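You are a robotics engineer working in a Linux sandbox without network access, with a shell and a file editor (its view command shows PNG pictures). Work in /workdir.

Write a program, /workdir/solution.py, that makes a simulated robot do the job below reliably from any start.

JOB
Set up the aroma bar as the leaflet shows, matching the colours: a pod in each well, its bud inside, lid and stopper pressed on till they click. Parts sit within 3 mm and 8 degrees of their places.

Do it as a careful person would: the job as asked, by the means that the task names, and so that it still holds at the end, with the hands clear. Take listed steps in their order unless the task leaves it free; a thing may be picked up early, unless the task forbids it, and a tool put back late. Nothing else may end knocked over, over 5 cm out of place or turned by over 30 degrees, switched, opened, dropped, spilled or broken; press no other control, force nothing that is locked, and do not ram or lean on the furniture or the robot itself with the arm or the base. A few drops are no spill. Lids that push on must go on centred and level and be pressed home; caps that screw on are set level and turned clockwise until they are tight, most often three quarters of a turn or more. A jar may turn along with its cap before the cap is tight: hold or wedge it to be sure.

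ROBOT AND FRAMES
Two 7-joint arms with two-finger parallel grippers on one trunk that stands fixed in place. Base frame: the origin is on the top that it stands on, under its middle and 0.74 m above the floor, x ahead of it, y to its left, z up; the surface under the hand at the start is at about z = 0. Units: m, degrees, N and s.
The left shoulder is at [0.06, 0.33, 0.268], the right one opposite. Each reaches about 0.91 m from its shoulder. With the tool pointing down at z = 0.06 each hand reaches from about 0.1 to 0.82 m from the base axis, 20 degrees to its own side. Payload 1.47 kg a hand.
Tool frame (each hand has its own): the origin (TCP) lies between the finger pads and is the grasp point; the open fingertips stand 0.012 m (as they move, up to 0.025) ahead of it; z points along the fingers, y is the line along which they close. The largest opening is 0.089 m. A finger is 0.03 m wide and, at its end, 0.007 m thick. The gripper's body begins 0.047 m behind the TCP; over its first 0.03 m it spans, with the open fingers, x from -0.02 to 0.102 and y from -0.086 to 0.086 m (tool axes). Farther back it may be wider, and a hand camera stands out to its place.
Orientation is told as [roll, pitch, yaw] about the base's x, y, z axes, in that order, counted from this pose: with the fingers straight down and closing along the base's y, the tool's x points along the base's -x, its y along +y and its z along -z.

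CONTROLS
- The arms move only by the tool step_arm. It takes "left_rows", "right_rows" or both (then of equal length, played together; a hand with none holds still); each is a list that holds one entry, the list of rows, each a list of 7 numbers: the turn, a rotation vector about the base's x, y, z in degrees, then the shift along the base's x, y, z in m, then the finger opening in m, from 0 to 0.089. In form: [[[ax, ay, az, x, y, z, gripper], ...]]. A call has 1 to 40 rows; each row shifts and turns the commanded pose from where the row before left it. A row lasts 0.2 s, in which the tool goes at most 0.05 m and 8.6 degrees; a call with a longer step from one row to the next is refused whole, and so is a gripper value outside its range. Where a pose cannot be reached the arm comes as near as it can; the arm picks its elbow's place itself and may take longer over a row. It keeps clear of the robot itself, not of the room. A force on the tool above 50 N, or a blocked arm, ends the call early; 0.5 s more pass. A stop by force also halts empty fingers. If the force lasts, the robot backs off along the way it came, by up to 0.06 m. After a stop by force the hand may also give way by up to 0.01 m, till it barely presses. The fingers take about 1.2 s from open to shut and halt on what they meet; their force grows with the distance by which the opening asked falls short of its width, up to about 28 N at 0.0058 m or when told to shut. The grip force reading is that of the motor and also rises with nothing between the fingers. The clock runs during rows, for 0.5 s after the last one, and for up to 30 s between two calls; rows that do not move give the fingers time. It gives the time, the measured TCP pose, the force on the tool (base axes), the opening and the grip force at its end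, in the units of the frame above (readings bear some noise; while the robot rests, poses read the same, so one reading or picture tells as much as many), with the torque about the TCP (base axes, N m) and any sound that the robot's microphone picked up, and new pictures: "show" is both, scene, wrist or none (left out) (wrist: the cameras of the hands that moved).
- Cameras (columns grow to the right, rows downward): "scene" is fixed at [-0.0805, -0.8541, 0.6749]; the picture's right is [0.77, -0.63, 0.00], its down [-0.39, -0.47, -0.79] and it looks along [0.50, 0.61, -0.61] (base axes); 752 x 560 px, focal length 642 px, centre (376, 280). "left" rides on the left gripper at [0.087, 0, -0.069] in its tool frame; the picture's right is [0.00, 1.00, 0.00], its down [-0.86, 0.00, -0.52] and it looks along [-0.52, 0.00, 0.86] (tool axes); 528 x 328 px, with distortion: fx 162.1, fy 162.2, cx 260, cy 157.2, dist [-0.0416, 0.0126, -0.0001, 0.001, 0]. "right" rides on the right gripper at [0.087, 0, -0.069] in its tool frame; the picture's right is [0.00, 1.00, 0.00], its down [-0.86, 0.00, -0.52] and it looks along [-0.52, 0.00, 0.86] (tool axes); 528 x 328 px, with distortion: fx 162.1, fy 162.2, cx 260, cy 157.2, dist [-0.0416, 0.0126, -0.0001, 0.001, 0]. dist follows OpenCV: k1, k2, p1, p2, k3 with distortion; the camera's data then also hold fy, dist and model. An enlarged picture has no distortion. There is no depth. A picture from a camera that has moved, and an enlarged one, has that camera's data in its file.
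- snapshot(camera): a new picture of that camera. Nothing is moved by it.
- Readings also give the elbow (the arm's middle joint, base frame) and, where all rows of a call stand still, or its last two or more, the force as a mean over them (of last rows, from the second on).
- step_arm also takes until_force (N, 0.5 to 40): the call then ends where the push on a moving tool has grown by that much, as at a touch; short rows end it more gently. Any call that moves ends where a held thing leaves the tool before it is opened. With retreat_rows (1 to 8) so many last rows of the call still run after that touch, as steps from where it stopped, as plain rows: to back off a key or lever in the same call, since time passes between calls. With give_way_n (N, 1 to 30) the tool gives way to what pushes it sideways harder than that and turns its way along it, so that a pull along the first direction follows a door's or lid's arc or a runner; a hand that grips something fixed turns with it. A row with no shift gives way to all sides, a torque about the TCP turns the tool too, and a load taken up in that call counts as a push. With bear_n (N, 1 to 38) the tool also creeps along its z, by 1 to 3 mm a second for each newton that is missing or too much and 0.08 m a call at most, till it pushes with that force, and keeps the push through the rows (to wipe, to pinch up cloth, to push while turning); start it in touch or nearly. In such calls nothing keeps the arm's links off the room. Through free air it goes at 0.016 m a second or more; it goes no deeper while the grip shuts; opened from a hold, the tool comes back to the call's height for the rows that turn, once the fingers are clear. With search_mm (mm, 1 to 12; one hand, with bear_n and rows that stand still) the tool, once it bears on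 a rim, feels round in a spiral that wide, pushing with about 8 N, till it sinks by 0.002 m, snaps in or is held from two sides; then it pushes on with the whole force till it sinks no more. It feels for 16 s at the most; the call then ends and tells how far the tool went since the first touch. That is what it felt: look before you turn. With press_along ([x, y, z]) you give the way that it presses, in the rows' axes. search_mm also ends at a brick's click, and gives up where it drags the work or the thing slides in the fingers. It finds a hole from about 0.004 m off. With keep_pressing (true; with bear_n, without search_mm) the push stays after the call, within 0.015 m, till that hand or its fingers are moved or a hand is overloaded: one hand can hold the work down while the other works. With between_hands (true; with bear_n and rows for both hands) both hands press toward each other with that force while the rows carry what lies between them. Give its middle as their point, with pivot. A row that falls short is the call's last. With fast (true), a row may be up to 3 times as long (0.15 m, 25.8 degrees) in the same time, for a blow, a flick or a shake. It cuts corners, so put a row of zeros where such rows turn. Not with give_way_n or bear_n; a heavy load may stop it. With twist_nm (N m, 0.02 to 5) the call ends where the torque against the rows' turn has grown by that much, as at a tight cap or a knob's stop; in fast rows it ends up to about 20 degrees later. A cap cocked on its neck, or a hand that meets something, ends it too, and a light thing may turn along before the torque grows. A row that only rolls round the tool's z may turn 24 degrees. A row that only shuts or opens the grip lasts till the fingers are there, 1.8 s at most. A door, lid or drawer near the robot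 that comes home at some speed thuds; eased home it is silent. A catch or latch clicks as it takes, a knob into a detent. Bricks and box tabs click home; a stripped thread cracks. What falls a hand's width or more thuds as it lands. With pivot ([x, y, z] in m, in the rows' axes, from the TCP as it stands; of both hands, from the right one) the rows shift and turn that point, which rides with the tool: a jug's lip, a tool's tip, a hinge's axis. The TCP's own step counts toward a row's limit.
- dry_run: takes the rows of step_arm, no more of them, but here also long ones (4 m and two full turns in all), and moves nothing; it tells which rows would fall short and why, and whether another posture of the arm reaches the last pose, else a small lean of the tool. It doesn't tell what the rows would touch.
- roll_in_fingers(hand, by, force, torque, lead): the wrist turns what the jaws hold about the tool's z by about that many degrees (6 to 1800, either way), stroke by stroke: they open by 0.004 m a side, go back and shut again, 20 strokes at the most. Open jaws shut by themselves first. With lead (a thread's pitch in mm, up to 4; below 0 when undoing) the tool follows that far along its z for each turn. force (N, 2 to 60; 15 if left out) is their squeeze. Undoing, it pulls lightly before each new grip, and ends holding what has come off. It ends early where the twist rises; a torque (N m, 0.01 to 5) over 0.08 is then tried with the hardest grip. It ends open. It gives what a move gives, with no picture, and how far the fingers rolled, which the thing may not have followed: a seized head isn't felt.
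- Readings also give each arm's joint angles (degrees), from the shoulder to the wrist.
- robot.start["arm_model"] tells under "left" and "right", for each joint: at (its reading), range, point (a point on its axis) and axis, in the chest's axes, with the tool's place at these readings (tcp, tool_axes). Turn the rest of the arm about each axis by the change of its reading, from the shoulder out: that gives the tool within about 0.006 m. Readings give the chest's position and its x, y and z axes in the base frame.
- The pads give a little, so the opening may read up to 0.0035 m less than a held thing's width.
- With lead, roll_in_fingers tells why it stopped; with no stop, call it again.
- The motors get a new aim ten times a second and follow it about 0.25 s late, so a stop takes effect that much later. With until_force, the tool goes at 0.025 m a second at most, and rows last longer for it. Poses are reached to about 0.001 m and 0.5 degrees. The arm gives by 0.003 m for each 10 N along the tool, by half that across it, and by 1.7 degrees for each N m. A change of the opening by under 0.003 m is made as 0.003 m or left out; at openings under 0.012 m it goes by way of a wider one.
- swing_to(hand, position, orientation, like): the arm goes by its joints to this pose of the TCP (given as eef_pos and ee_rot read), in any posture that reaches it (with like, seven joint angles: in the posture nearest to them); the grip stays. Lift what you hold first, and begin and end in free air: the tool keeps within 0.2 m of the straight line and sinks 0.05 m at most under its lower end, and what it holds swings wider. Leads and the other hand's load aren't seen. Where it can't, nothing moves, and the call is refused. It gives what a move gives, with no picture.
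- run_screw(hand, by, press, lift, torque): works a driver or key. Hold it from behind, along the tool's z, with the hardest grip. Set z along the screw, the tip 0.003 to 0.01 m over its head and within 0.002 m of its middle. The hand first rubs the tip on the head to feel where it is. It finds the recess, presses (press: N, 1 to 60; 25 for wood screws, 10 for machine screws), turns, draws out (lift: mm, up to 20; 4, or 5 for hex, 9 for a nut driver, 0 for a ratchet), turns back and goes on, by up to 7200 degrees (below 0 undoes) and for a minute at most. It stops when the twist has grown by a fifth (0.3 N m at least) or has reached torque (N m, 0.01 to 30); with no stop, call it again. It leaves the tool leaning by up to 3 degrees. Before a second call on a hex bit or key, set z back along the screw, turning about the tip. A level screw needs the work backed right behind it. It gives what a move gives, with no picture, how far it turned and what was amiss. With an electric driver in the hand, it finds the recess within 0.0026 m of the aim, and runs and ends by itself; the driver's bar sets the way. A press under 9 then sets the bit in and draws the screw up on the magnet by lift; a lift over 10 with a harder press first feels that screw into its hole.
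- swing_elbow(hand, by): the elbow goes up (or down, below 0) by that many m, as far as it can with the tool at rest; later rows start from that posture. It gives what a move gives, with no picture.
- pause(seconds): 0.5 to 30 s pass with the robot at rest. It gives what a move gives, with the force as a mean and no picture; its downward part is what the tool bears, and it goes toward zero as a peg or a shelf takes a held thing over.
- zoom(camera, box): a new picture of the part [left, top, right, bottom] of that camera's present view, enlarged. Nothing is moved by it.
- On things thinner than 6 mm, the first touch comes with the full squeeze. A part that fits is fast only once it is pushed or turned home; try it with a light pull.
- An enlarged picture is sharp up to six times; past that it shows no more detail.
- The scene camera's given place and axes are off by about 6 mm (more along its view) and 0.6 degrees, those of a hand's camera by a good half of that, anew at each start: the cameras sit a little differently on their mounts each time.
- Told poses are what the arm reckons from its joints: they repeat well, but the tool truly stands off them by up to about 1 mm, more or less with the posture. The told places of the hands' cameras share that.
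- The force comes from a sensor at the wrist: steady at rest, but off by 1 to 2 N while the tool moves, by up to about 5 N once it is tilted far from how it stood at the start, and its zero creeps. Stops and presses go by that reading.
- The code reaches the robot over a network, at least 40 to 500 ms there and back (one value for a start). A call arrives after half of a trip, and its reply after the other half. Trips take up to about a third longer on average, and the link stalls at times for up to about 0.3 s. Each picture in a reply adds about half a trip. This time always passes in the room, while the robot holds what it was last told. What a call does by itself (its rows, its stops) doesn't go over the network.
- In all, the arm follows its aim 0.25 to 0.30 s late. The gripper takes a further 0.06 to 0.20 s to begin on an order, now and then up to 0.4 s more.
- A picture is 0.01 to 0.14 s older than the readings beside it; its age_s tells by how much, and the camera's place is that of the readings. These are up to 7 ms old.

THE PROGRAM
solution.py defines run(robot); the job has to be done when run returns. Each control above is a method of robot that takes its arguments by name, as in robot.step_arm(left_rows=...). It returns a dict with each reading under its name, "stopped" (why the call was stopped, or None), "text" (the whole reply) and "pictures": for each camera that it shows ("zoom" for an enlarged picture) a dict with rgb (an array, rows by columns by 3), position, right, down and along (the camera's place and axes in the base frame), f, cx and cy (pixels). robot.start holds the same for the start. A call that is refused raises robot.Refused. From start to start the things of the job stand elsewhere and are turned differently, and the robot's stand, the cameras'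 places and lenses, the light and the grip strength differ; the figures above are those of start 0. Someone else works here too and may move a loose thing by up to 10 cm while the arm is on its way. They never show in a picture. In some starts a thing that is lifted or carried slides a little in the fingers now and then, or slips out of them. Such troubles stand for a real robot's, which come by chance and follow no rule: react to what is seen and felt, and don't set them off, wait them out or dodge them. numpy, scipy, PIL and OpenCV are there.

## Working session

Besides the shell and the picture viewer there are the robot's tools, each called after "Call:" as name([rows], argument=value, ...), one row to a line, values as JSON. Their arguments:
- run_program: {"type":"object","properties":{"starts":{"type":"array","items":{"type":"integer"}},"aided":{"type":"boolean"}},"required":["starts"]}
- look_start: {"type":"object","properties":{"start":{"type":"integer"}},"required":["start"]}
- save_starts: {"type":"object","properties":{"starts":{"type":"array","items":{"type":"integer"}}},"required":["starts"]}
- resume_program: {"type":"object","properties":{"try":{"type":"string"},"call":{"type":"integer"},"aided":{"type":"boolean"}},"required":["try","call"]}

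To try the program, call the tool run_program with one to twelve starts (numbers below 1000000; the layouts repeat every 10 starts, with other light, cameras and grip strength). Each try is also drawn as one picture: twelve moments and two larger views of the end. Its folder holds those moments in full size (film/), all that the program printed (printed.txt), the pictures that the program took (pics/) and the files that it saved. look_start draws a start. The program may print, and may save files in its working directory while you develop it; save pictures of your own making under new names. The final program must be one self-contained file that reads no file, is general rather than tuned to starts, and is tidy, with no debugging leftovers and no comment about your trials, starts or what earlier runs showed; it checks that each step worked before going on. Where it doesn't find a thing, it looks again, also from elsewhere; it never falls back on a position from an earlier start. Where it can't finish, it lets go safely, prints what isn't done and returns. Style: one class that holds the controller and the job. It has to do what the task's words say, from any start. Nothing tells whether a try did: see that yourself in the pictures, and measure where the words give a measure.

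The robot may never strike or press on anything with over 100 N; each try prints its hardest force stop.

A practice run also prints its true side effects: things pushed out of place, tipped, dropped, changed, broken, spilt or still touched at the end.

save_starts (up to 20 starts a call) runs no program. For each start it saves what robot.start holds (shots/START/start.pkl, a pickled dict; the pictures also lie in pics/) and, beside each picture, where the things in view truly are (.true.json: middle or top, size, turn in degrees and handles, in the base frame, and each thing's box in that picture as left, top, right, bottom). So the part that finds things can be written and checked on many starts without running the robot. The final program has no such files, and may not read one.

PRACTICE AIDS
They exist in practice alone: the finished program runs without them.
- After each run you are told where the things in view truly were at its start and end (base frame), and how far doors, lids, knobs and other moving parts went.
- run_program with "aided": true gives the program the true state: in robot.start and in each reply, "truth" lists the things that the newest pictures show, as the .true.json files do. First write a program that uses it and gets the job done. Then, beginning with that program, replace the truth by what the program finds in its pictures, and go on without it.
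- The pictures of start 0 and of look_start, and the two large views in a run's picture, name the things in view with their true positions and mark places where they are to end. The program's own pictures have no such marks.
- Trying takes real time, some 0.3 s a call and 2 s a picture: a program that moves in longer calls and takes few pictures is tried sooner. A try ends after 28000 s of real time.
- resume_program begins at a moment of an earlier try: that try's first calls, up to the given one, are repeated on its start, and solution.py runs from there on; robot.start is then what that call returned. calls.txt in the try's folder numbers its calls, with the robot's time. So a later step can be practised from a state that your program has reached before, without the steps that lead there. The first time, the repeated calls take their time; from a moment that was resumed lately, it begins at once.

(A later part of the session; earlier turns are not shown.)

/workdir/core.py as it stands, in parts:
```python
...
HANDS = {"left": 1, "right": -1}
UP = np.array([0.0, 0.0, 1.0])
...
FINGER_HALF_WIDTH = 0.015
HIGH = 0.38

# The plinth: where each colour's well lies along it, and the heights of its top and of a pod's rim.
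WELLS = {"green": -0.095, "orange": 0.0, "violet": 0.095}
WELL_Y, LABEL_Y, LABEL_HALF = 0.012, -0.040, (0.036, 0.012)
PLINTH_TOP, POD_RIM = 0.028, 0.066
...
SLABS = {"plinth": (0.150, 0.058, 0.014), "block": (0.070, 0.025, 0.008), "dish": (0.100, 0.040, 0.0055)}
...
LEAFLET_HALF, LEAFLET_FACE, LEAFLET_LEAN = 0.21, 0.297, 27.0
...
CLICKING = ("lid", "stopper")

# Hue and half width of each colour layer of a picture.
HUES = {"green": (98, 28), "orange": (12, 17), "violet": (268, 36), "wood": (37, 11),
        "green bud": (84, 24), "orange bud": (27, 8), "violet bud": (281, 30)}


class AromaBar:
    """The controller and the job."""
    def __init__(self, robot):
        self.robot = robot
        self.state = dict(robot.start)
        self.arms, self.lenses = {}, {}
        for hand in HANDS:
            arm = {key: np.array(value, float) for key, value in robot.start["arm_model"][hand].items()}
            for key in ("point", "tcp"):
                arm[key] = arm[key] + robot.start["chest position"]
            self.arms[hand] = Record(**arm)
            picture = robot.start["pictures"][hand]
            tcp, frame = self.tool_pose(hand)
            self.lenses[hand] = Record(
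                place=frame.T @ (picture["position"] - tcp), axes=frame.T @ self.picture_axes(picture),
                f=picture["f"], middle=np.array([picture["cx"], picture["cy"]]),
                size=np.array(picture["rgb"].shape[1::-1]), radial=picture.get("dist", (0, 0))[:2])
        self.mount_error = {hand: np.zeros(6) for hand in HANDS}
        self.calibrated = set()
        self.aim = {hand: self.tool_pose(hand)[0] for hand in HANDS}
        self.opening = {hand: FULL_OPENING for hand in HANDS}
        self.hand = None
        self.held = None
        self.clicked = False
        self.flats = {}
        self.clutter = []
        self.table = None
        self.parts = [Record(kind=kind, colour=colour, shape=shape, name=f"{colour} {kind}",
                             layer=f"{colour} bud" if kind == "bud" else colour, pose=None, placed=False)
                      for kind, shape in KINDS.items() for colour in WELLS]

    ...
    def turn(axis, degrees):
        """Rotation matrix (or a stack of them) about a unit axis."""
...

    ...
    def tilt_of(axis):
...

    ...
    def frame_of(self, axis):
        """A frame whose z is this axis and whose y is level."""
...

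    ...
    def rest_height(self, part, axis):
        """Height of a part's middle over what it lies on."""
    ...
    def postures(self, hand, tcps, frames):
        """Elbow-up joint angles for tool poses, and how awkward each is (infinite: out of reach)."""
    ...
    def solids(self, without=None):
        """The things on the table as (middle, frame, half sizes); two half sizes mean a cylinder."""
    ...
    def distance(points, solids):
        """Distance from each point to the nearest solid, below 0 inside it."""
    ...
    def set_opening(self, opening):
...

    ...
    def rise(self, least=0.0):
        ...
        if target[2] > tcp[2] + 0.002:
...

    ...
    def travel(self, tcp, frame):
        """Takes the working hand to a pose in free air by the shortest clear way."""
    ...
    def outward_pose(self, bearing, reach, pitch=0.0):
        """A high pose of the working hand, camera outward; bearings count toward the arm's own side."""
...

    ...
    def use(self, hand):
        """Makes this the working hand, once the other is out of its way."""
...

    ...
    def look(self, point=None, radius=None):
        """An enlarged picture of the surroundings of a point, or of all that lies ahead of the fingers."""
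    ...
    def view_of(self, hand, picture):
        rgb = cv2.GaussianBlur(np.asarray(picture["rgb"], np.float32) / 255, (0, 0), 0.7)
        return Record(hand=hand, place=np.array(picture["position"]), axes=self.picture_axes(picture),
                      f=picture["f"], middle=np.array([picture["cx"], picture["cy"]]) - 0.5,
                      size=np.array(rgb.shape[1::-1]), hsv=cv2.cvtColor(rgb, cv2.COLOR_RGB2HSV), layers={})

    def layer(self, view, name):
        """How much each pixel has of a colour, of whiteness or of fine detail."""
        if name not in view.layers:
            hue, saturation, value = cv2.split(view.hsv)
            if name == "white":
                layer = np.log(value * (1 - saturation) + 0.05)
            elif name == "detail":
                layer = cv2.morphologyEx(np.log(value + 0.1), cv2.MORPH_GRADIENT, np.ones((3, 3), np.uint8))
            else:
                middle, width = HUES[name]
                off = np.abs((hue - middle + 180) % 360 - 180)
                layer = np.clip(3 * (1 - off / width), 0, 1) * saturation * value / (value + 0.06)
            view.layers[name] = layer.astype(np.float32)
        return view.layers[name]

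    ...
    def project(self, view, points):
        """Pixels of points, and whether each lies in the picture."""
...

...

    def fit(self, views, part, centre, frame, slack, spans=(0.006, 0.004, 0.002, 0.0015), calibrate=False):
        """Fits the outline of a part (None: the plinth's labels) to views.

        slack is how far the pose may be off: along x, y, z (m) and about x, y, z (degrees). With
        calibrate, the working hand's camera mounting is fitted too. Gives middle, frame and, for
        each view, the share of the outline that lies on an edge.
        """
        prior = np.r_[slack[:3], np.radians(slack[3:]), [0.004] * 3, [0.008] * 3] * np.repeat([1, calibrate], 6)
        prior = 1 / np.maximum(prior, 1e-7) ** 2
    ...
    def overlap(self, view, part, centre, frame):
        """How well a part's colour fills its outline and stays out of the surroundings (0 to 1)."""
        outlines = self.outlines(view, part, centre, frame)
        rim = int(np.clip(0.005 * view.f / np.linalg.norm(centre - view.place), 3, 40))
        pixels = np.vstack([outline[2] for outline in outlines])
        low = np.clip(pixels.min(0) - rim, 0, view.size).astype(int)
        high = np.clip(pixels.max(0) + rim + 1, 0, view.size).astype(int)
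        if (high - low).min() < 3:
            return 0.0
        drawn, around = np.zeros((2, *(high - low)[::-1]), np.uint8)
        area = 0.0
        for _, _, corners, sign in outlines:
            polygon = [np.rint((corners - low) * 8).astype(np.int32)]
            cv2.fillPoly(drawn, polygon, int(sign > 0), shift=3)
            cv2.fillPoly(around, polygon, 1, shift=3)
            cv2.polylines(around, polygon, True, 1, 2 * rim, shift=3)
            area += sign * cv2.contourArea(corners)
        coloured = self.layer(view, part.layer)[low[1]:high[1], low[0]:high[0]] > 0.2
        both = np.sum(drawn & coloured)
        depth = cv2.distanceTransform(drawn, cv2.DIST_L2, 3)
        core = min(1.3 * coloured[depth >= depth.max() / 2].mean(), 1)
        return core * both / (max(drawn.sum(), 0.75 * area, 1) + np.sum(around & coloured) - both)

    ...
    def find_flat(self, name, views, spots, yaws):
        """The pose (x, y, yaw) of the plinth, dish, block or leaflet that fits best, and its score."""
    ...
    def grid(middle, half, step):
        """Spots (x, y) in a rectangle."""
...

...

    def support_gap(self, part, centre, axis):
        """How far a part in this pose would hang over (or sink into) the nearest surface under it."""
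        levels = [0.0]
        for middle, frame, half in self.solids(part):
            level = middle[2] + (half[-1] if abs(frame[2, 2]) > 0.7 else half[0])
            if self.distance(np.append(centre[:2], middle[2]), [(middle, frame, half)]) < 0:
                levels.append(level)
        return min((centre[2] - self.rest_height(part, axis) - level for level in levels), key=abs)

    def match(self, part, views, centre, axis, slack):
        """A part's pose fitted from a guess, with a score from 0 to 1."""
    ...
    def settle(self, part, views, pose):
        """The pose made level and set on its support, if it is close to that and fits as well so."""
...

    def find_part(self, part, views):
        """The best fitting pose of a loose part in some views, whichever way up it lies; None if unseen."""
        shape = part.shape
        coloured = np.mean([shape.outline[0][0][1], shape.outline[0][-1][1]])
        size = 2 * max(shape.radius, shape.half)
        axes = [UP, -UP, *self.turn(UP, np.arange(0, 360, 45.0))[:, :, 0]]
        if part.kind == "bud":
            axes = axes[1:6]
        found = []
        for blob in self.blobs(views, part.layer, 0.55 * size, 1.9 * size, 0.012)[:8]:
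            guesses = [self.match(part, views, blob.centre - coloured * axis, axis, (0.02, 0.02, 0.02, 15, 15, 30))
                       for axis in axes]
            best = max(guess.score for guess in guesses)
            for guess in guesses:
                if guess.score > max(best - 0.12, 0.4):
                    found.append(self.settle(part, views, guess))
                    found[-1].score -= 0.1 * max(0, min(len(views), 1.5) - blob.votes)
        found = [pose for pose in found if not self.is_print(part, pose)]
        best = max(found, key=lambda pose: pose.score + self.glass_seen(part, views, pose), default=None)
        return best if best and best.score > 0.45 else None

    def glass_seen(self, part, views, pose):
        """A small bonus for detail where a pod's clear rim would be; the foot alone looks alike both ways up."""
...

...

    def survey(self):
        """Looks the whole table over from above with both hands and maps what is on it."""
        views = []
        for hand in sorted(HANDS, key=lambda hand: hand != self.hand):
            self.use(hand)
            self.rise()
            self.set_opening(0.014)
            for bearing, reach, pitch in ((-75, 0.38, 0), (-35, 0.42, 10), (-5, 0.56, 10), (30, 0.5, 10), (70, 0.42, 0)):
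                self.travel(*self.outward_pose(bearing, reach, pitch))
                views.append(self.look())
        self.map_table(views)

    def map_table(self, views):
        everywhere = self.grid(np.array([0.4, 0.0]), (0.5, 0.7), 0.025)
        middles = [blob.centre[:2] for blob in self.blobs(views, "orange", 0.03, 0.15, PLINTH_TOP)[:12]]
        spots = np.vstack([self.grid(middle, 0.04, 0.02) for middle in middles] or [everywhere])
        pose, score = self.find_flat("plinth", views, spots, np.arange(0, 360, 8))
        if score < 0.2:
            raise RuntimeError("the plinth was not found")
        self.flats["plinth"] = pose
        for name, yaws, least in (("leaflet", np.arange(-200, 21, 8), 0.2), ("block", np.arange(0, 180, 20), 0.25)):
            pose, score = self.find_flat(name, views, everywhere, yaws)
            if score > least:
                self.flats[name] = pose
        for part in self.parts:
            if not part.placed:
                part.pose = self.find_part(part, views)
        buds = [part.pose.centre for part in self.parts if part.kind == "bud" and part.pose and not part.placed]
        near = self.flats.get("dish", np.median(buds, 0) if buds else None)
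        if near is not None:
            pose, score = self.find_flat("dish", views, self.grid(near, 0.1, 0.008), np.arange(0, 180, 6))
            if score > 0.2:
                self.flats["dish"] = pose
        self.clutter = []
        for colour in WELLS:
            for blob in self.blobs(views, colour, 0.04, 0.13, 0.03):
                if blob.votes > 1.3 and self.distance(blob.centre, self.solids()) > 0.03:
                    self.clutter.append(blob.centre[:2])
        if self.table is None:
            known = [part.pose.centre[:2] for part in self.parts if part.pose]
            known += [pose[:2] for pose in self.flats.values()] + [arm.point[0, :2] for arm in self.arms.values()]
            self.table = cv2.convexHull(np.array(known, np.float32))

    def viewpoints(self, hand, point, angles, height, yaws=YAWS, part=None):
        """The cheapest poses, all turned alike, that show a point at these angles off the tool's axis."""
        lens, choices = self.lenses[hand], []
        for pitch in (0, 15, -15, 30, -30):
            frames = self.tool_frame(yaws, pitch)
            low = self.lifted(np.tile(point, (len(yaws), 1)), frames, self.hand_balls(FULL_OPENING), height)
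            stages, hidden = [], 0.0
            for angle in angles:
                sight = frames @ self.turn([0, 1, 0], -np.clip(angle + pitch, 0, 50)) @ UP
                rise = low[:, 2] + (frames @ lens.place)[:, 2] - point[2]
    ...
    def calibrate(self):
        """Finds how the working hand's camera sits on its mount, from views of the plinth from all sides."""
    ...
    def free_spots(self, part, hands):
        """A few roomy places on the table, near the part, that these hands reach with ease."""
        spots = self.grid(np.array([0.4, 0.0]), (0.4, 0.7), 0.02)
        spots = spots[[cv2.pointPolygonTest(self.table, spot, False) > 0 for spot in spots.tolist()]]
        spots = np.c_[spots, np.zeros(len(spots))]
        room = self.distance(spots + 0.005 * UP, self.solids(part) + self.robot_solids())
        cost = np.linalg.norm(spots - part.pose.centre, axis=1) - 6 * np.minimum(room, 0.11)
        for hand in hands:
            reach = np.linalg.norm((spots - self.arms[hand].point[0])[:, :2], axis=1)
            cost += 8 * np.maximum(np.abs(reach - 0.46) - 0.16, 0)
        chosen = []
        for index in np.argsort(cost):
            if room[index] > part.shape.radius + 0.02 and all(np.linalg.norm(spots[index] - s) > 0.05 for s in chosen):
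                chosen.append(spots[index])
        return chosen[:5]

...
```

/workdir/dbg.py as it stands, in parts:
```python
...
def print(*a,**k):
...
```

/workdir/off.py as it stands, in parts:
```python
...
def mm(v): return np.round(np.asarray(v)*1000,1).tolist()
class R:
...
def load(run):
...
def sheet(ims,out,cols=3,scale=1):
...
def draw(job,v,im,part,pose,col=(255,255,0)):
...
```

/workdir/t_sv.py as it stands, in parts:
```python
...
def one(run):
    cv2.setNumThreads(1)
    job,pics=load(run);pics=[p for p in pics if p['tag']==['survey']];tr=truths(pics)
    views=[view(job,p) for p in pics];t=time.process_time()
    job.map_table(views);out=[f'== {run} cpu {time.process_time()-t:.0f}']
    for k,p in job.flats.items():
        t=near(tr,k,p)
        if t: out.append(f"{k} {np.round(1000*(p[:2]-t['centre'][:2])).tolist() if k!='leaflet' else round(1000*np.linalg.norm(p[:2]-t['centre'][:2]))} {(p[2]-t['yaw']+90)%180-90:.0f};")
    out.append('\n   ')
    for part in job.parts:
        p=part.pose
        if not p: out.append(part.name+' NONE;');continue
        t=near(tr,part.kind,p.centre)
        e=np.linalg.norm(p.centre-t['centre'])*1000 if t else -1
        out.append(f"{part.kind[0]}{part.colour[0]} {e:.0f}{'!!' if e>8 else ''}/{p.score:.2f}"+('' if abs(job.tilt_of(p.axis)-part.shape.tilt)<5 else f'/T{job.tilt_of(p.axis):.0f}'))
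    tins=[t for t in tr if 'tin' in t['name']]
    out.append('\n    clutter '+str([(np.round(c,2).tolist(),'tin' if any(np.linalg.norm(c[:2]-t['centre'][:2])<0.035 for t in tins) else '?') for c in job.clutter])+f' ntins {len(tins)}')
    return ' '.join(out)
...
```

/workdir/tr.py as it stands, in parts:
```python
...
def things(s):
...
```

```bash
cd /workdir && cat > ed.py <<'E'
import re
def get(): return open('core.py').read()
def put(s): open('core.py','w').write(s)
def span(s,name):
    m=re.search(r'(    @staticmethod\n)?    def %s\('%name,s); assert m,name
    e=re.search(r'\n\n(    def |    @|    # -----|\ndef )',s[m.end():])
    return m.start(),m.end()+e.start()+1
def method(name,text):
    s=get();a,b=span(s,name)
    put(s[:a]+text.strip('\n')+'\n'+s[b:] if text.strip() else s[:a]+s[b+1:])
def after(name,text):
    s=get();a,b=span(s,name);put(s[:b]+'\n'+text.strip('\n')+'\n'+s[b:])
def rep(a,b,n=1):
    s=get();assert s.count(a)==n,(s.count(a),a);put(s.replace(a,b))
E
python3 - <<'E'
from ed import *
method('support_gap','''
    def support_gap(self, part, centre, axis):
        """How far a part in this pose would hang over (or sink into) the surface under it."""
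        levels = [0.0]
        for middle, frame, half in self.solids(part):
            level = middle[2] + (half[-1] if abs(frame[2, 2]) > 0.7 else half[0])
            if level < centre[2] and self.distance(np.append(centre[:2], middle[2]), [(middle, frame, half)]) < 0:
                levels.append(level)
        return centre[2] - self.rest_height(part, axis) - max(levels)
''')
method('match','''
    def match(self, part, views, centre, axis, slack, spans=SPANS):
        """A part's pose fitted from a guess, with a score from 0 to 1."""
        centre, frame, shares = self.fit(views, part, centre, self.frame_of(axis), slack, spans)
        scores = [np.sqrt(share * self.overlap(view, part, centre, frame)) for view, share in zip(views, shares)]
        return Record(centre=centre, axis=frame[:, 2], score=np.mean(scores))
''')
rep('slack, spans=(0.006, 0.004, 0.002, 0.0015), calibrate','slack, spans=SPANS, calibrate')
rep('''"violet bud": (281, 30)}
''','''"violet bud": (281, 30)}
# How far to each side of an expected outline its edge is sought, round by round.
SPANS = (0.006, 0.004, 0.002, 0.0015)
''')
method('find_part','''
    def guesses(self, part, views):
        """For each patch of a part's colour and size: its middle for each way up that the part may lie."""
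        shape = part.shape
        coloured = np.mean([shape.outline[0][0][1], shape.outline[0][-1][1]])
        size = 2 * max(shape.radius, shape.half)
        headings = np.arange(0, 180 if part.kind == "bud" else 360, 45.0)
        axes = [UP, -UP, *self.turn(UP, headings)[:, :, 0]]
        blobs = [blob for blob in self.blobs(views, part.layer, 0.55 * size, 1.9 * size, 0.012)
                 if not self.is_print(blob.centre)]
        return [[(blob.centre - coloured * axis, axis) for axis in axes] for blob in blobs]

    def find_part(self, part, views):
        """The best fitting pose of a loose part in close views, whichever way up it lies; None if unseen."""
        found = []
        for guesses in self.guesses(part, views)[:4]:
            poses = [self.match(part, views, centre, axis, (0.02, 0.02, 0.02, 15, 15, 30)) for centre, axis in guesses]
            least = max(max(pose.score for pose in poses) - 0.15, 0.3)
            found += [self.settle(part, views, pose) for pose in poses if pose.score > least]
        best = max(found, key=lambda pose: pose.score + self.glass_seen(part, views, pose), default=None)
        return best if best and best.score > 0.45 else None

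    def leads(self, part, views):
        """Resting poses that a part seems to have in distant views, each judged on its own."""
        found = []
        for guesses in self.guesses(part, views)[:10]:
            spot = guesses[0][0]
            showing = sorted((view for view in views if self.project(view, spot)[1]),
                             key=lambda view: np.linalg.norm(view.place - spot))[:5]
            poses = []
            for centre, axis in guesses[:1] + guesses[2:6] if part.kind not in CLICKING else guesses[:1]:
                centre = centre - self.support_gap(part, centre, axis) * UP
                fits = [self.match(part, [view], centre, axis, (0.008, 0.008, 0, 0, 0, 30), (0.009, 0.005, 0.002))
                        for view in showing if self.overlap(view, part, centre, self.frame_of(axis)) > 0.1]
                fits = sorted(fits, key=lambda fit: -fit.score)[:2]
                if fits:
                    score = sum(fit.score for fit in fits) / np.clip(len(showing), min(len(views), 1.3), 2)
                    poses.append(Record(centre=np.mean([fit.centre for fit in fits], 0), axis=fits[0].axis,
                                        score=score - abs(self.tilt_of(axis) - part.shape.tilt) / 600))
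            found += sorted(poses, key=lambda pose: -pose.score)[:1]
        return sorted((pose for pose in found if pose.score > 0.3), key=lambda pose: -pose.score)
''')
method('is_print','''
    def is_print(self, spot):
        """Whether a patch of colour there is a picture on the leaflet, or a well or label of the plinth."""
        if "leaflet" in self.flats:
            x, y, z = self.in_flat("leaflet", spot)
            if abs(x) < LEAFLET_HALF and z * np.tan(np.radians(LEAFLET_LEAN)) - 0.006 < y < 0.3:
                return True
        x, y, z = self.in_flat("plinth", spot)
        return abs(x) < SLABS["plinth"][0] and abs(y) < SLABS["plinth"][1] and z < PLINTH_TOP + 0.004
''')
after('on_flat','''
    def in_flat(self, name, point):
        x, y, yaw = self.flats[name]
        return (point - [x, y, 0]) @ self.turn(UP, yaw)
''')
method('map_table','''
    def map_table(self, views):
        """Finds the flat things, the loose parts and whatever else stands about in distant views."""
        everywhere = self.grid(np.array([0.4, 0.0]), (0.5, 0.7), 0.025)
        middles = [blob.centre[:2] for blob in self.blobs(views, "orange", 0.03, 0.15, PLINTH_TOP)[:12]]
        spots = np.vstack([self.grid(middle, 0.04, 0.02) for middle in middles] or [everywhere])
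        pose, score = self.find_flat("plinth", views, spots, np.arange(0, 360, 8))
        if score < 0.2:
            raise RuntimeError("the plinth was not found")
        self.flats["plinth"] = pose
        for name, yaws, least in (("leaflet", np.arange(-200, 21, 8), 0.2), ("block", np.arange(0, 180, 20), 0.25)):
            pose, score = self.find_flat(name, views, everywhere, yaws)
            if score > least:
                self.flats[name] = pose
        self.map_parts(views)
        buds = [part.pose.centre for part in self.parts if part.kind == "bud" and part.pose and not part.placed]
        near = self.flats.get("dish", np.median(buds, 0) if buds else None)
        if near is not None:
            pose, score = self.find_flat("dish", views, self.grid(near, 0.1, 0.008), np.arange(0, 180, 6))
            if score > 0.1:
                self.flats["dish"] = pose
        self.clutter = []
        for colour in WELLS:
            for blob in self.blobs(views, colour, 0.04, 0.13, 0.03):
                foot = np.append(blob.centre[:2], 0.003)
                if blob.votes > 1.3 and self.distance(foot, self.solids()) > 0.02 and not self.is_print(foot):
                    self.clutter.append(foot[:2])
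        if self.table is None:
            known = [part.pose.centre[:2] for part in self.parts if part.pose]
            known += [pose[:2] for pose in self.flats.values()] + [arm.point[0, :2] for arm in self.arms.values()]
            self.table = cv2.convexHull(np.array(known, np.float32))

    def map_parts(self, views):
        """Gives each loose part the place that fits it best and that no other part fits better."""
        loose = [part for part in self.parts if not part.placed]
        for part in loose:
            part.pose = None
        claims = [(part, pose) for part in loose for pose in self.leads(part, views)]
        for part, pose in sorted(claims, key=lambda claim: 5 * claim[1].centre[2] - claim[1].score):
            taken = [other.pose.centre for other in loose if other.pose] + part.ruled_out
            if not part.pose and all(np.linalg.norm((pose.centre - spot)[:2]) > 0.018 for spot in taken):
                part.pose = pose
''')
rep('pose=None, placed=False)','pose=None, placed=False, ruled_out=[])')
E
export OMP_NUM_THREADS=1 OPENBLAS_NUM_THREADS=1; python3 t_sv.py
```

```text
== 015_start0 cpu 8 plinth [-3.0, -2.0] -0; leaflet 99 -1; block [-3.0, -1.0] -0; dish [-4.0, -1.0] -1; 
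    pg 6/0.75 po 5/0.84 pv 2/0.79 bg 7/0.87 bo 7/0.87 bv 6/0.89 lg 758!!/0.53 lo 5/0.74 lv 3/0.74 sg 2/0.93 so 3/0.93 sv 6/0.89 
    clutter [([0.26, -0.54], '?'), ([0.7, 0.2], 'tin')] ntins 3
== 015_start1 cpu 8 plinth [-1.0, 6.0] -0; leaflet 93 -0; block [3.0, 3.0] -0; dish [0.0, 2.0] 2; 
    pg 4/0.84 po 2/0.84 pv 3/0.80 bg 6/0.87 bo 7/0.81 bv 89!!/0.74 lg 1/0.74 lo 0/0.59 lv 2/0.82 sg 3/0.90 so 6/0.88 sv 3/0.95 
    clutter [([0.89, 0.32], '?'), ([0.83, 0.24], 'tin'), ([0.23, -0.38], '?')] ntins 1
== 015_start15 cpu 7 plinth [-1.0, 2.0] -1; leaflet 98 -0; block [0.0, 2.0] 1; dish [-1.0, -1.0] -0; 
    pg 6/0.73 po 7/0.92 pv 3/0.91 bg 6/0.82 bo 6/0.89 bv 141!!/0.84 lg 4/0.89 lo 4/0.84 lv 3/0.84 sg 2/0.94 so 4/0.94 sv 5/0.96 
    clutter [([0.23, -0.44], '?'), ([0.23, -0.33], '?')] ntins 1
== 015_start2 cpu 8 plinth [1.0, 4.0] 0; leaflet 98 0; block [-4.0, 1.0] 0; dish [-4.0, 5.0] -0; 
    pg 3/0.79 po 2/0.73 pv 1/0.74 bg 4/0.89 bo 5/0.86 bv 4/0.81 lg 3/0.73 lo 1/0.61 lv 1/0.76 sg 3/0.94 so 3/0.86 sv 3/0.78 
    clutter [([0.26, 0.42], '?'), ([0.34, 0.35], 'tin')] ntins 1
== 015_start34 cpu 8 plinth [2.0, -1.0] -0; leaflet 96 -0; block [0.0, -2.0] 0; dish [1.0, 3.0] -1; 
    pg 2/0.82 po 2/0.80 pv 4/0.69 bg 5/0.89 bo 4/0.89 bv 4/0.80 lg 3/0.78 lo 1/0.64 lv 3/0.86 sg 2/0.80 so 1/0.85 sv 3/0.94 
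    clutter [([0.26, 0.41], '?'), ([0.34, 0.35], 'tin')] ntins 1
== 015_start43 cpu 7 plinth [-1.0, 0.0] 0; leaflet 90 0; block [0.0, 3.0] 0; dish [3.0, 2.0] -1; 
    pg 5/0.75 po 4/0.83 pv 3/0.84 bg 5/0.83 bo 6/0.84 bv 5/0.78 lg 8!!/0.81 lo 2/0.82 lv 4/0.80 sg 8!!/0.95 so 2/0.93 sv 10!!/0.95 
    clutter [([0.25, 0.41], '?'), ([0.34, 0.35], 'tin')] ntins 1
== 015_start48 cpu 7 plinth [-1.0, 1.0] -0; leaflet 98 1; block [-1.0, 1.0] -1; dish [3.0, 1.0] -2; 
    pg 4/0.55 po 5/0.80 pv 4/0.80 bg 7/0.80 bo 5/0.81 bv 6/0.81 lg 2/0.84 lo 2/0.83 lv 3/0.87 sg 3/0.91 so 1/0.98 sv 4/0.95 
    clutter [([0.27, 0.43], '?'), ([0.31, 0.36], '?')] ntins 2
== 015_start6 cpu 7 plinth [1.0, 1.0] -0; leaflet 93 1; block [-1.0, 1.0] -1; dish [4.0, 2.0] -1; 
    pg 2/0.78 po 1/0.83 pv 1/0.81 bg 409!!/0.80 bo 6/0.75 bv 147!!/0.83 lg 3/0.88 lo 3/0.78 lv 2/0.82 sg 4/0.97 so 2/0.91 sv 1/0.94 
    clutter [([0.34, 0.35], 'tin')] ntins 1
== 015_start7 cpu 7 plinth [0.0, 5.0] -1; leaflet 93 0; block [6.0, -1.0] 1; dish [8.0, 1.0] 1; 
    pg 3/0.90 po 10!!/0.78 pv 10!!/0.86 bg 9!!/0.84 bo 10!!/0.89 bv 8!!/0.78 lg 9!!/0.84 lo 5/0.71 lv 6/0.79 sg 8!!/0.80 so 10!!/0.92 sv 7/0.88 
    clutter [([0.9, 0.32], '?'), ([0.84, 0.24], 'tin'), ([0.24, -0.38], '?')] ntins 1
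== 014_start9 cpu 7 plinth [-1.0, -2.0] -1; leaflet 96 0; block [-5.0, -1.0] -2; dish [-1.0, 1.0] 1; 
    pg 4/0.76 po 1/0.78 pv 2/0.73 bg 4/0.87 bo 4/0.86 bv 4/0.82 lg 4/0.86 lo 3/0.86 lv 2/0.91 sg 2/0.86 so 3/0.96 sv 3/0.93 
    clutter [([0.25, 0.41], '?'), ([0.35, 0.33], 'tin')] ntins 1
```

```bash
cd /workdir && cat > t1.py <<'E'
from off import *
ims=[]
for run,name in (('015_start1','violet bud'),('015_start15','violet bud'),('015_start6','green bud'),('015_start6','violet bud'),('015_start0','green lid'),('015_start1','orange lid')):
    job,pics=load(run);views=[view(job,p) for p in pics];job.map_table(views)
    part=[p for p in job.parts if p.name==name][0]
    for p in job.parts:p.pose=None
    job.clutter=[]
    L=job.leads(part,views);print(run,name,[(mm(l.centre),round(l.score,2)) for l in L[:4]])
    for l in (L+L)[:3]:
        vs=sorted([(v,p) for v,p in zip(views,pics) if job.project(v,l.centre)[1]],key=lambda x:np.linalg.norm(x[0].place-l.centre))
        for k in range(3):
            if k<len(vs):
                v,p=vs[k];im=p['pic']['rgb'].copy();draw(job,v,im,part,l);ims.append(cv2.getRectSubPix(im,(70,70),tuple(map(float,job.project(v,l.centre)[0]))))
            else: ims.append(np.zeros((70,70,3),np.uint8))
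sheet(ims,'v/o.png',9,2)
E
export OMP_NUM_THREADS=1 OPENBLAS_NUM_THREADS=1; python3 t1.py
```

```text
015_start1 violet bud [([338.9, 343.9, 38.0], np.float64(0.75)), ([438.8, 263.1, 10.0], np.float64(0.74)), ([426.7, 264.4, 10.0], np.float64(0.74)), ([235.7, 107.4, 18.0], np.float64(0.71))]
015_start15 violet bud [([586.3, 227.1, 10.0], np.float64(0.84)), ([464.2, 76.6, 14.0], np.float64(0.77)), ([166.1, -175.4, 10.0], np.float64(0.68)), ([588.4, 252.9, 10.0], np.float64(0.66))]
015_start6 green bud [([261.5, 435.7, 10.0], np.float64(0.8)), ([357.6, -34.7, 14.0], np.float64(0.77)), ([359.7, -419.2, 38.0], np.float64(0.75)), ([65.0, -94.3, 10.0], np.float64(0.66))]
015_start6 violet bud [([231.0, -126.7, 10.0], np.float64(0.83)), ([534.2, -245.0, 10.0], np.float64(0.79)), ([229.5, -130.2, 10.0], np.float64(0.76)), ([654.4, -268.1, 10.0], np.float64(0.76))]
015_start0 green lid [([682.5, 318.9, 7.0], np.float64(0.53)), ([672.8, 308.5, 7.0], np.float64(0.5)), ([184.9, 74.0, 7.0], np.float64(0.35)), ([184.7, 73.3, 7.0], np.float64(0.34))]
015_start1 orange lid [([68.9, -116.4, 7.0], np.float64(0.59)), ([69.2, -114.7, 7.0], np.float64(0.59)), ([667.0, 397.9, 7.0], np.float64(0.56)), ([667.0, 397.8, 7.0], np.float64(0.56))]
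```

View /workdir/v/o.png

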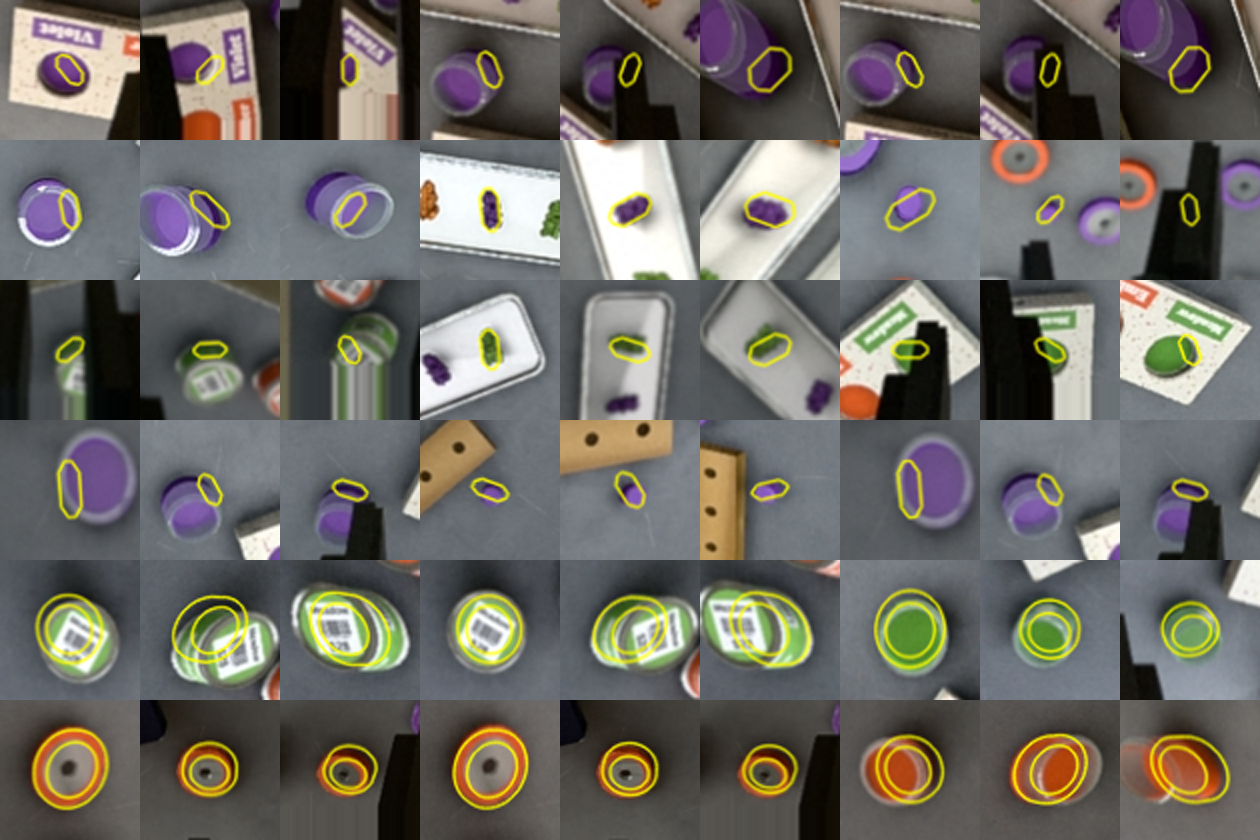

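```bash
cd /workdir && cat > t2.py <<'E'
from off import *
import tr as TR
rows=[]
for n in range(60):
    job=AromaBar(R(n));th=TR.things(n)
    for h in HANDS:
        p=job.robot.start['pictures'][h];v=job.view_of(h,p)
        g=job.grid(np.array([0.3,0]),(0.15,0.3),0.01);g=np.c_[g,np.zeros(len(g))]
        ok=np.ones(len(g),bool)
        for t in th: ok&=np.linalg.norm(g[:,:2]-t['centre'][:2],axis=1)>max(t['size'][:2])/2+0.03
        px,seen=job.project(v,g);ok&=seen&(px[:,1]<170)&(abs(px[:,0]-260)<170)
        if ok.sum()<30: continue
        i=np.rint(px[ok]).astype(int);rgb=np.median(p['rgb'][i[:,1],i[:,0]],0)
        hsv=cv2.cvtColor(np.float32(rgb/255)[None,None],cv2.COLOR_RGB2HSV)[0,0]
        rows.append((n,h[0],*hsv.round(2)))
rows.sort(key=lambda r:-r[3])
print(len(rows));print([tuple(map(str,r)) for r in rows[:30]])
for run in ('015_start1','015_start2','015_start43','015_start48'):
    job,pics=load(run)
    for p in pics[:2]+pics[5:7]:
        print(run,p['hand'],np.median(p['pic']['rgb'].reshape(-1,3),0),end='; ')
    print()
E
python3 t2.py
```

```text
84
[('3', 'l', '212.86', '0.25', '0.33'), ('30', 'r', '201.43', '0.24', '0.23'), ('39', 'r', '207.0', '0.22', '0.36'), ('25', 'l', '210.0', '0.2', '0.36'), ('25', 'r', '208.24', '0.2', '0.34'), ('35', 'r', '211.2', '0.2', '0.48'), ('30', 'l', '204.0', '0.19', '0.32'), ('54', 'l', '208.0', '0.19', '0.32'), ('55', 'l', '207.27', '0.19', '0.44'), ('3', 'r', '204.71', '0.18', '0.37'), ('35', 'l', '214.29', '0.18', '0.45'), ('31', 'r', '205.71', '0.17', '0.32'), ('2', 'l', '24.55', '0.16', '0.27'), ('44', 'l', '215.29', '0.16', '0.42'), ('0', 'l', '218.18', '0.15', '0.29'), ('56', 'l', '205.71', '0.15', '0.27'), ('7', 'r', '192.63', '0.14', '0.27'), ('24', 'l', '198.0', '0.14', '0.27'), ('58', 'l', '73.33', '0.14',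 '0.49'), ('18', 'l', '85.0', '0.13', '0.56'), ('18', 'r', '200.0', '0.13', '0.53'), ('58', 'r', '216.0', '0.13', '0.46'), ('6', 'l', '205.71', '0.12', '0.24'), ('52', 'l', '45.0', '0.12', '0.26'), ('10', 'l', '205.71', '0.11', '0.26'), ('15', 'l', '205.71', '0.11', '0.49'), ('37', 'r', '201.82', '0.11', '0.38'), ('55', 'r', '210.0', '0.11', '0.48'), ('56', 'r', '205.71', '0.11', '0.26'), ('4', 'l', '205.71', '0.1', '0.27')]
015_start1 left [110. 105.  98.]; 015_start1 left [112. 108. 104.]; 015_start1 right [91. 88. 77.]; 015_start1 right [127. 112.  84.]; 
015_start2 left [98. 90. 81.]; 015_start2 left [116. 102.  87.]; 015_start2 right [87. 87. 85.]; 015_start2 right [102. 103. 103.]; 
015_start43 left [134. 139. 140.]; 015_start43 left [154. 157. 158.]; 015_start43 right [150. 152. 149.]; 015_start43 right [170. 173. 172.]; 
015_start48 left [108. 115. 125.]; 015_start48 left [146. 143. 149.]; 015_start48 right [109. 115. 126.]; 015_start48 right [121. 127. 139.]; 
```

```bash
cd /workdir && python3 - <<'E'
from ed import *
rep('''# Hue and half width of each colour layer of a picture.
HUES = {"green": (98, 28), "orange": (12, 17), "violet": (268, 36), "wood": (37, 11),
        "green bud": (84, 24), "orange bud": (27, 8), "violet bud": (281, 30)}''',
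'''# Hue, its half width and the weight of the saturation for each colour layer of a picture.
HUES = {"green": (98, 28, 0.9), "orange": (12, 17, 0.8), "violet": (268, 36, 1.0), "wood": (37, 11, 0.8),
        "green bud": (84, 24, 0.9), "orange bud": (27, 9, 0.7), "violet bud": (278, 34, 1.0)}''')
rep('''                middle, width = HUES[name]''','''                middle, width, weight = HUES[name]''')
rep('''0, 1) * saturation * value''','''0, 1) * weight * saturation * value''')
rep('''size=np.array(rgb.shape[1::-1]), hsv=cv2.cvtColor(rgb, cv2.COLOR_RGB2HSV), layers={})''','''size=np.array(rgb.shape[1::-1]), rgb=rgb, layers={})''')
rep('''cv2.split(view.hsv)''','''cv2.split(cv2.cvtColor(view.rgb * self.gains[view.hand], cv2.COLOR_RGB2HSV))''')
rep('''        self.calibrated = set()
''','''        self.gains = {hand: np.ones(3, np.float32) for hand in HANDS}
        self.calibrated = set()
''')
after('view_of','''
    def balance_colours(self, views):
        """Takes a camera's colour cast from the nearly grey pixels of its views of the table."""
        pixels = np.vstack([view.rgb[::4, ::4].reshape(-1, 3) for view in views])
        grey = pixels[pixels.min(1) > np.maximum(0.7 * pixels.max(1), 0.1)]
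        if len(grey):
            self.gains[views[0].hand] = np.median(grey[:, 1:2] / grey, 0)
''')
rep('''        coloured = self.layer(view, part.layer)[low[1]:high[1], low[0]:high[0]] > 0.2
''','''        coloured, akin = (self.layer(view, name)[low[1]:high[1], low[0]:high[0]] > 0.17
                          for name in (part.layer, part.colour))
''')
rep('''np.sum(around & coloured) - both)''','''np.sum(around & (coloured | akin)) - both)''')
rep('''fits = sorted(fits, key=lambda fit: -fit.score)[:2]
                if fits:
                    score = sum(fit.score for fit in fits) / np.clip(len(showing), min(len(views), 1.3), 2)
''','''fits = sorted(fits, key=lambda fit: -fit.score)[:wanted]
                if fits:
                    score = sum(fit.score * abs(fit.axis @ fits[0].axis) for fit in fits) / wanted
''')
rep('''            poses = []
            for centre, axis in guesses[:1]''','''            wanted, poses = (len(showing) + 1) // 2, []
            for centre, axis in guesses[:1]''')
rep('''            taken = [other.pose.centre for other in loose if other.pose] + part.ruled_out
            if not part.pose and all(np.linalg.norm((pose.centre - spot)[:2]) > 0.018 for spot in taken):''',
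'''            taken = [(other.pose.centre, other.shape.radius) for other in loose if other.pose]
            taken += [(spot, 0.01) for spot in part.ruled_out]
            if not part.pose and all(np.linalg.norm((pose.centre - spot)[:2]) > 0.85 * (radius + part.shape.radius)
                                     for spot, radius in taken):''')
rep('key=lambda claim: 5 * claim[1].centre[2] - claim[1].score','key=lambda claim: -claim[1].score - 15 * claim[0].shape.radius')
E
sed -i 's/    job.map_table(views);out/    k=len(views)\/\/2;job.balance_colours(views[:2]);job.balance_colours(views[k:k+2]);job.map_table(views);out/' t_sv.py
export OMP_NUM_THREADS=1 OPENBLAS_NUM_THREADS=1; python3 t_sv.py
```

```text
== 015_start0 cpu 9 plinth [-3.0, -2.0] -0; leaflet 99 -1; block [-3.0, -1.0] -0; dish [-4.0, -1.0] -1; 
    pg 6/0.83 po 5/0.80 pv 3/0.76 bg 9!!/0.88 bo 8/0.83 bv 6/0.86 lg 746!!/0.55 lo 3/0.66 lv 4/0.76 sg 4/0.93 so 4/0.91 sv 4/0.86 
    clutter [([0.26, -0.54], '?'), ([0.69, 0.21], 'tin')] ntins 3
== 015_start1 cpu 8 plinth [-1.0, 5.0] -0; leaflet 93 -0; block [3.0, 3.0] -0; dish [1.0, 1.0] -0; 
    pg 6/0.79 po 2/0.83 pv 3/0.83 bg 7/0.87 bo 6/0.84 bv 5/0.79 lg 2/0.76 lo 1/0.63 lv 2/0.78 sg 3/0.91 so 6/0.95 sv 3/0.89 
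    clutter [([0.9, 0.32], '?'), ([0.84, 0.24], 'tin'), ([0.23, -0.38], '?')] ntins 1
== 015_start15 cpu 8 plinth [-0.0, 3.0] -0; leaflet 98 -0; block [1.0, 2.0] -0; dish [-2.0, 1.0] -1; 
    pg 1/0.86 po 3/0.89 pv 3/0.85 bg 8/0.82 bo 5/0.85 bv 7/0.76 lg 4/0.87 lo 4/0.76 lv 4/0.80 sg 3/0.97 so 4/0.91 sv 4/0.96 
    clutter [([0.24, -0.44], '?'), ([0.23, -0.33], '?')] ntins 1
== 015_start2 cpu 8 plinth [-0.0, 4.0] 1; leaflet 98 0; block [1.0, -3.0] 2; dish [-3.0, 4.0] -0; 
    pg 3/0.79 po 2/0.71 pv 1/0.76 bg 5/0.88 bo 4/0.85 bv 4/0.83 lg 2/0.72 lo 1/0.60 lv 1/0.75 sg 1/0.93 so 2/0.85 sv 1/0.76 
    clutter [([0.26, 0.42], '?'), ([0.34, 0.36], 'tin')] ntins 1
== 015_start34 cpu 9 plinth [1.0, -1.0] -0; leaflet 96 -0; block [0.0, -2.0] 0; dish [1.0, 2.0] -1; 
    pg 2/0.82 po 2/0.78 pv 2/0.75 bg 4/0.87 bo 4/0.87 bv 4/0.82 lg 3/0.79 lo 2/0.63 lv 3/0.80 sg 2/0.78 so 2/0.87 sv 2/0.95 
    clutter [([0.26, 0.41], '?'), ([0.34, 0.36], 'tin')] ntins 1
== 015_start43 cpu 8 plinth [-1.0, 1.0] 0; leaflet 90 0; block [1.0, 4.0] -1; dish [3.0, 2.0] -1; 
    pg 6/0.79 po 4/0.82 pv 1/0.81 bg 5/0.84 bo 6/0.82 bv 5/0.77 lg 7/0.80 lo 2/0.83 lv 5/0.77 sg 8!!/0.95 so 3/0.89 sv 9!!/0.95 
    clutter [([0.25, 0.41], '?'), ([0.34, 0.36], 'tin')] ntins 1
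== 015_start48 cpu 8 plinth [-1.0, 2.0] -0; leaflet 97 0; block [-1.0, 1.0] -1; dish [2.0, 1.0] -1; 
    pg 4/0.78 po 5/0.74 pv 3/0.80 bg 4/0.81 bo 5/0.82 bv 5/0.69 lg 2/0.80 lo 3/0.73 lv 2/0.88 sg 2/0.97 so 3/0.93 sv 2/0.96 
    clutter [([0.27, 0.43], '?'), ([0.31, 0.36], '?')] ntins 2
== 015_start6 cpu 8 plinth [1.0, 2.0] -0; leaflet 93 1; block [-1.0, 1.0] 0; dish [1.0, 5.0] -0; 
    pg 1/0.87 po 2/0.79 pv 1/0.81 bg 6/0.80 bo 923!!/0.76 bv 6/0.68 lg 2/0.80 lo 3/0.71 lv 3/0.82 sg 1/0.96 so 1/0.84 sv 1/0.95 
    clutter [([0.26, 0.41], '?'), ([0.34, 0.36], 'tin')] ntins 1
== 015_start7 cpu 8 plinth [3.0, 7.0] -2; leaflet 92 -0; block [6.0, -1.0] 1; dish [7.0, 1.0] 1; 
    pg 3/0.85 po 4/0.76 pv 5/0.87 bg 10!!/0.82 bo 8/0.80 bv 6/0.70 lg 10!!/0.82 lo 3/0.66 lv 5/0.75 sg 6/0.79 so 9!!/0.87 sv 6/0.82 
    clutter [([0.9, 0.32], '?'), ([0.84, 0.24], 'tin'), ([0.24, -0.38], '?')] ntins 1
== 014_start9 cpu 9 plinth [-1.0, -1.0] -1; leaflet 96 0; block [-5.0, -1.0] -1; dish [-1.0, 1.0] 1; 
    pg 3/0.84 po 2/0.79 pv 2/0.73 bg 5/0.85 bo 4/0.84 bv 5/0.80 lg 4/0.89 lo 3/0.76 lv 3/0.89 sg 2/0.97 so 3/0.95 sv 3/0.94 
    clutter [([0.26, 0.41], '?'), ([0.34, 0.36], 'tin')] ntins 1
```

```bash
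cd /workdir && python3 - <<'E'
from ed import *
rep('''        coloured, akin = (self.layer(view, name)[low[1]:high[1], low[0]:high[0]] > 0.17
                          for name in (part.layer, part.colour))
''','''        own, kindred = (self.layer(view, name)[low[1]:high[1], low[0]:high[0]] for name in (part.layer, part.colour))
        level = max(0.15, 0.36 * np.max(own * drawn))
        coloured, akin = own > level, kindred > level
''')
rep('''for fit in fits) / wanted
''','''for fit in fits) / (wanted + 0.2)
''')
rep('''HIGH = 0.38
''','''HIGH = 0.38
# Poses for looking the table over: bearing from the shoulder, reach and pitch.
LOOKOUTS = ((-80, 0.36, 0), (-50, 0.46, 0), (-22, 0.32, 0), (-12, 0.56, 10), (15, 0.52, 5), (32, 0.32, 0), (70, 0.42, 0))
''')
E
cat > t3.py <<'E'
from off import *
job,pics=load('015_start0');job.hand='right';v=view(job,pics[-1]);lens=job.lenses['right']
g=job.grid(np.array([0.35,-0.3]),(0.5,0.7),0.05);g=np.c_[g,np.zeros(len(g))];cnt=0
for L in core.LOOKOUTS:
    tcp,fr=job.outward_pose(*L);print(job.postures('right',tcp[None],fr[None]))
    v.place=tcp+fr@lens.place;v.axes=fr@lens.axes
    px,seen=job.project(v,g);cnt=cnt+(seen&~((abs(px[:,0]-262)<60)&(px[:,1]>250))&(px>15).all(1)&(px<v.size-15).all(1)&(np.linalg.norm(g-v.place,axis=1)<0.72))
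for row in cnt.reshape(21,-1)[::-1]: print(''.join(map(str,row[::-1])))
E
python3 t3.py
```

```text
(array([[ 8.00166705e+01, -2.19237448e+01,  0.00000000e+00,
         1.13627554e+02, -4.83406482e-04,  8.82961196e+01,
         1.15880233e-02]]), array([0.]))
(array([[ 5.00134017e+01, -2.71115872e+00,  0.00000000e+00,
         9.50305556e+01,  5.66330709e-04,  8.76808666e+01,
         7.62440865e-03]]), array([0.]))
(array([[ 2.20185162e+01, -2.94727952e+01,  0.00000000e+00,
         1.19419493e+02, -7.58649274e-04,  9.00549162e+01,
         1.36773421e-02]]), array([0.]))
(array([[ 1.20118606e+01,  8.70207849e+00,  0.00000000e+00,
         8.41961389e+01, -7.22028782e-04,  7.70999463e+01,
         6.35003237e-03]]), array([0.]))
(array([[-1.49876255e+01,  4.90831978e+00,  0.00000000e+00,
         8.73852709e+01,  2.18951108e-05,  8.27059006e+01,
         6.60721187e-03]]), array([0.]))
(array([[-3.19814838e+01, -2.94727952e+01,  0.00000000e+00,
         1.19419493e+02, -7.58649274e-04,  9.00549162e+01,
         1.36773421e-02]]), array([0.]))
(array([[-6.99854576e+01, -1.05162832e+01,  0.00000000e+00,
         1.03251188e+02,  8.37047726e-05,  8.72657740e+01,
         9.04665942e-03]]), array([0.]))
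00000000000121111111100000000
00000011111222222111100000000
00001111112222222222210000000
00001111133333322222222100000
00001111333333433222222111000
00001112333454456444333111000
00001113445556566644433211100
00011134456666666655443221100
00011333666655666655553221100
00012444666555555655554221100
00012444566555555533444332100
00112444566554555434444333100
00111344444434445334444333200
01112333344332222234443332100
01113333344331101123443222100
00113333333310000123322222110
00113333333200000013222222110
00112333333300000011222222110
00012233333320000022222222111
00012222233221101222222211110
00011122111111111122211111110
```

```bash
cd /workdir && python3 - <<'E'
from ed import *
method('survey','''
    def survey(self):
        """Looks the whole table over from above with both hands and maps what is on it."""
        views = []
        for hand in sorted(HANDS, key=lambda hand: hand != self.hand):
            self.use(hand)
            self.rise()
            self.set_opening(0.014)
            for lookout in LOOKOUTS:
                self.travel(*self.outward_pose(*lookout))
                views.append(self.look())
            self.balance_colours(views[-len(LOOKOUTS):][:3])
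        self.map_flats(views)
        self.use(min(HANDS, key=lambda hand: np.linalg.norm(self.flats["plinth"][:2] - self.arms[hand].point[0, :2])))
        self.calibrate()
        self.map_parts(views)
        self.map_rest(views)
''')
method('map_table','''
    def map_flats(self, views):
        """Finds the plinth and the leaflet in distant views."""
        middles = [blob.centre[:2] for blob in self.blobs(views, "orange", 0.03, 0.15, PLINTH_TOP)[:12]]
        spots = np.vstack([self.grid(middle, 0.04, 0.02) for middle in middles] or [self.grid(*TABLE, 0.025)])
        for name, spots, yaws in (("plinth", spots, np.arange(0, 360, 8)),
                                  ("leaflet", self.grid(*TABLE, 0.025), np.arange(-200, 21, 8))):
            pose, score = self.find_flat(name, views, spots, yaws)
            if score > 0.15:
                self.flats[name] = pose
            elif name not in self.flats:
                raise RuntimeError(f"the {name} was not found")
''')
after('map_parts','''
    def map_rest(self, views):
        """Finds the block, the dish and whatever else the fingers have to keep clear of."""
        buds = [part.pose.centre for part in self.parts if part.kind == "bud" and part.pose and not part.placed]
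        near = self.flats.get("dish", np.median(buds or [TABLE[0]], 0))
        for name, spots, step in (("block", self.grid(*TABLE, 0.025), 20), ("dish", self.grid(near, 0.1, 0.008), 6)):
            pose, score = self.find_flat(name, views, spots, np.arange(0, 180, step))
            if score > 0.1:
                self.flats[name] = pose
        self.clutter = []
        for colour in WELLS:
            for blob in self.blobs(views, colour, 0.04, 0.13, 0.03):
                foot = np.append(blob.centre[:2], 0.003)
                if blob.votes > 1.3 and self.distance(foot, self.solids()) > 0.02 and not self.is_print(foot):
                    self.clutter.append(foot[:2])
        if self.table is None:
            known = [part.pose.centre[:2] for part in self.parts if part.pose]
            known += [pose[:2] for pose in self.flats.values()] + [arm.point[0, :2] for arm in self.arms.values()]
            self.table = cv2.convexHull(np.array(known, np.float32))
''')
rep('''HIGH = 0.38
''','''HIGH = 0.38
TABLE = np.array([(0.4, 0.0), (0.5, 0.7)])  # middle and half sizes of the area that is searched
''')
rep('self.grid(np.array([0.4, 0.0]), (0.4, 0.7), 0.02)','self.grid(*TABLE, 0.02)')
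method('is_print','''
    def is_print(self, spot):
        """Whether a patch of colour there is a picture on the leaflet, or a well or label of the plinth."""
        x, y, z = self.in_flat("leaflet", spot)
        if abs(x) < LEAFLET_HALF and z * np.tan(np.radians(LEAFLET_LEAN)) - 0.006 < y < 0.3:
            return True
        x, y, z = self.in_flat("plinth", spot)
        return abs(x) < SLABS["plinth"][0] and abs(y) < SLABS["plinth"][1] and z < PLINTH_TOP + 0.004
''')
E
cat core.py dbg.py > solution.py
```

```text
(no output)
```

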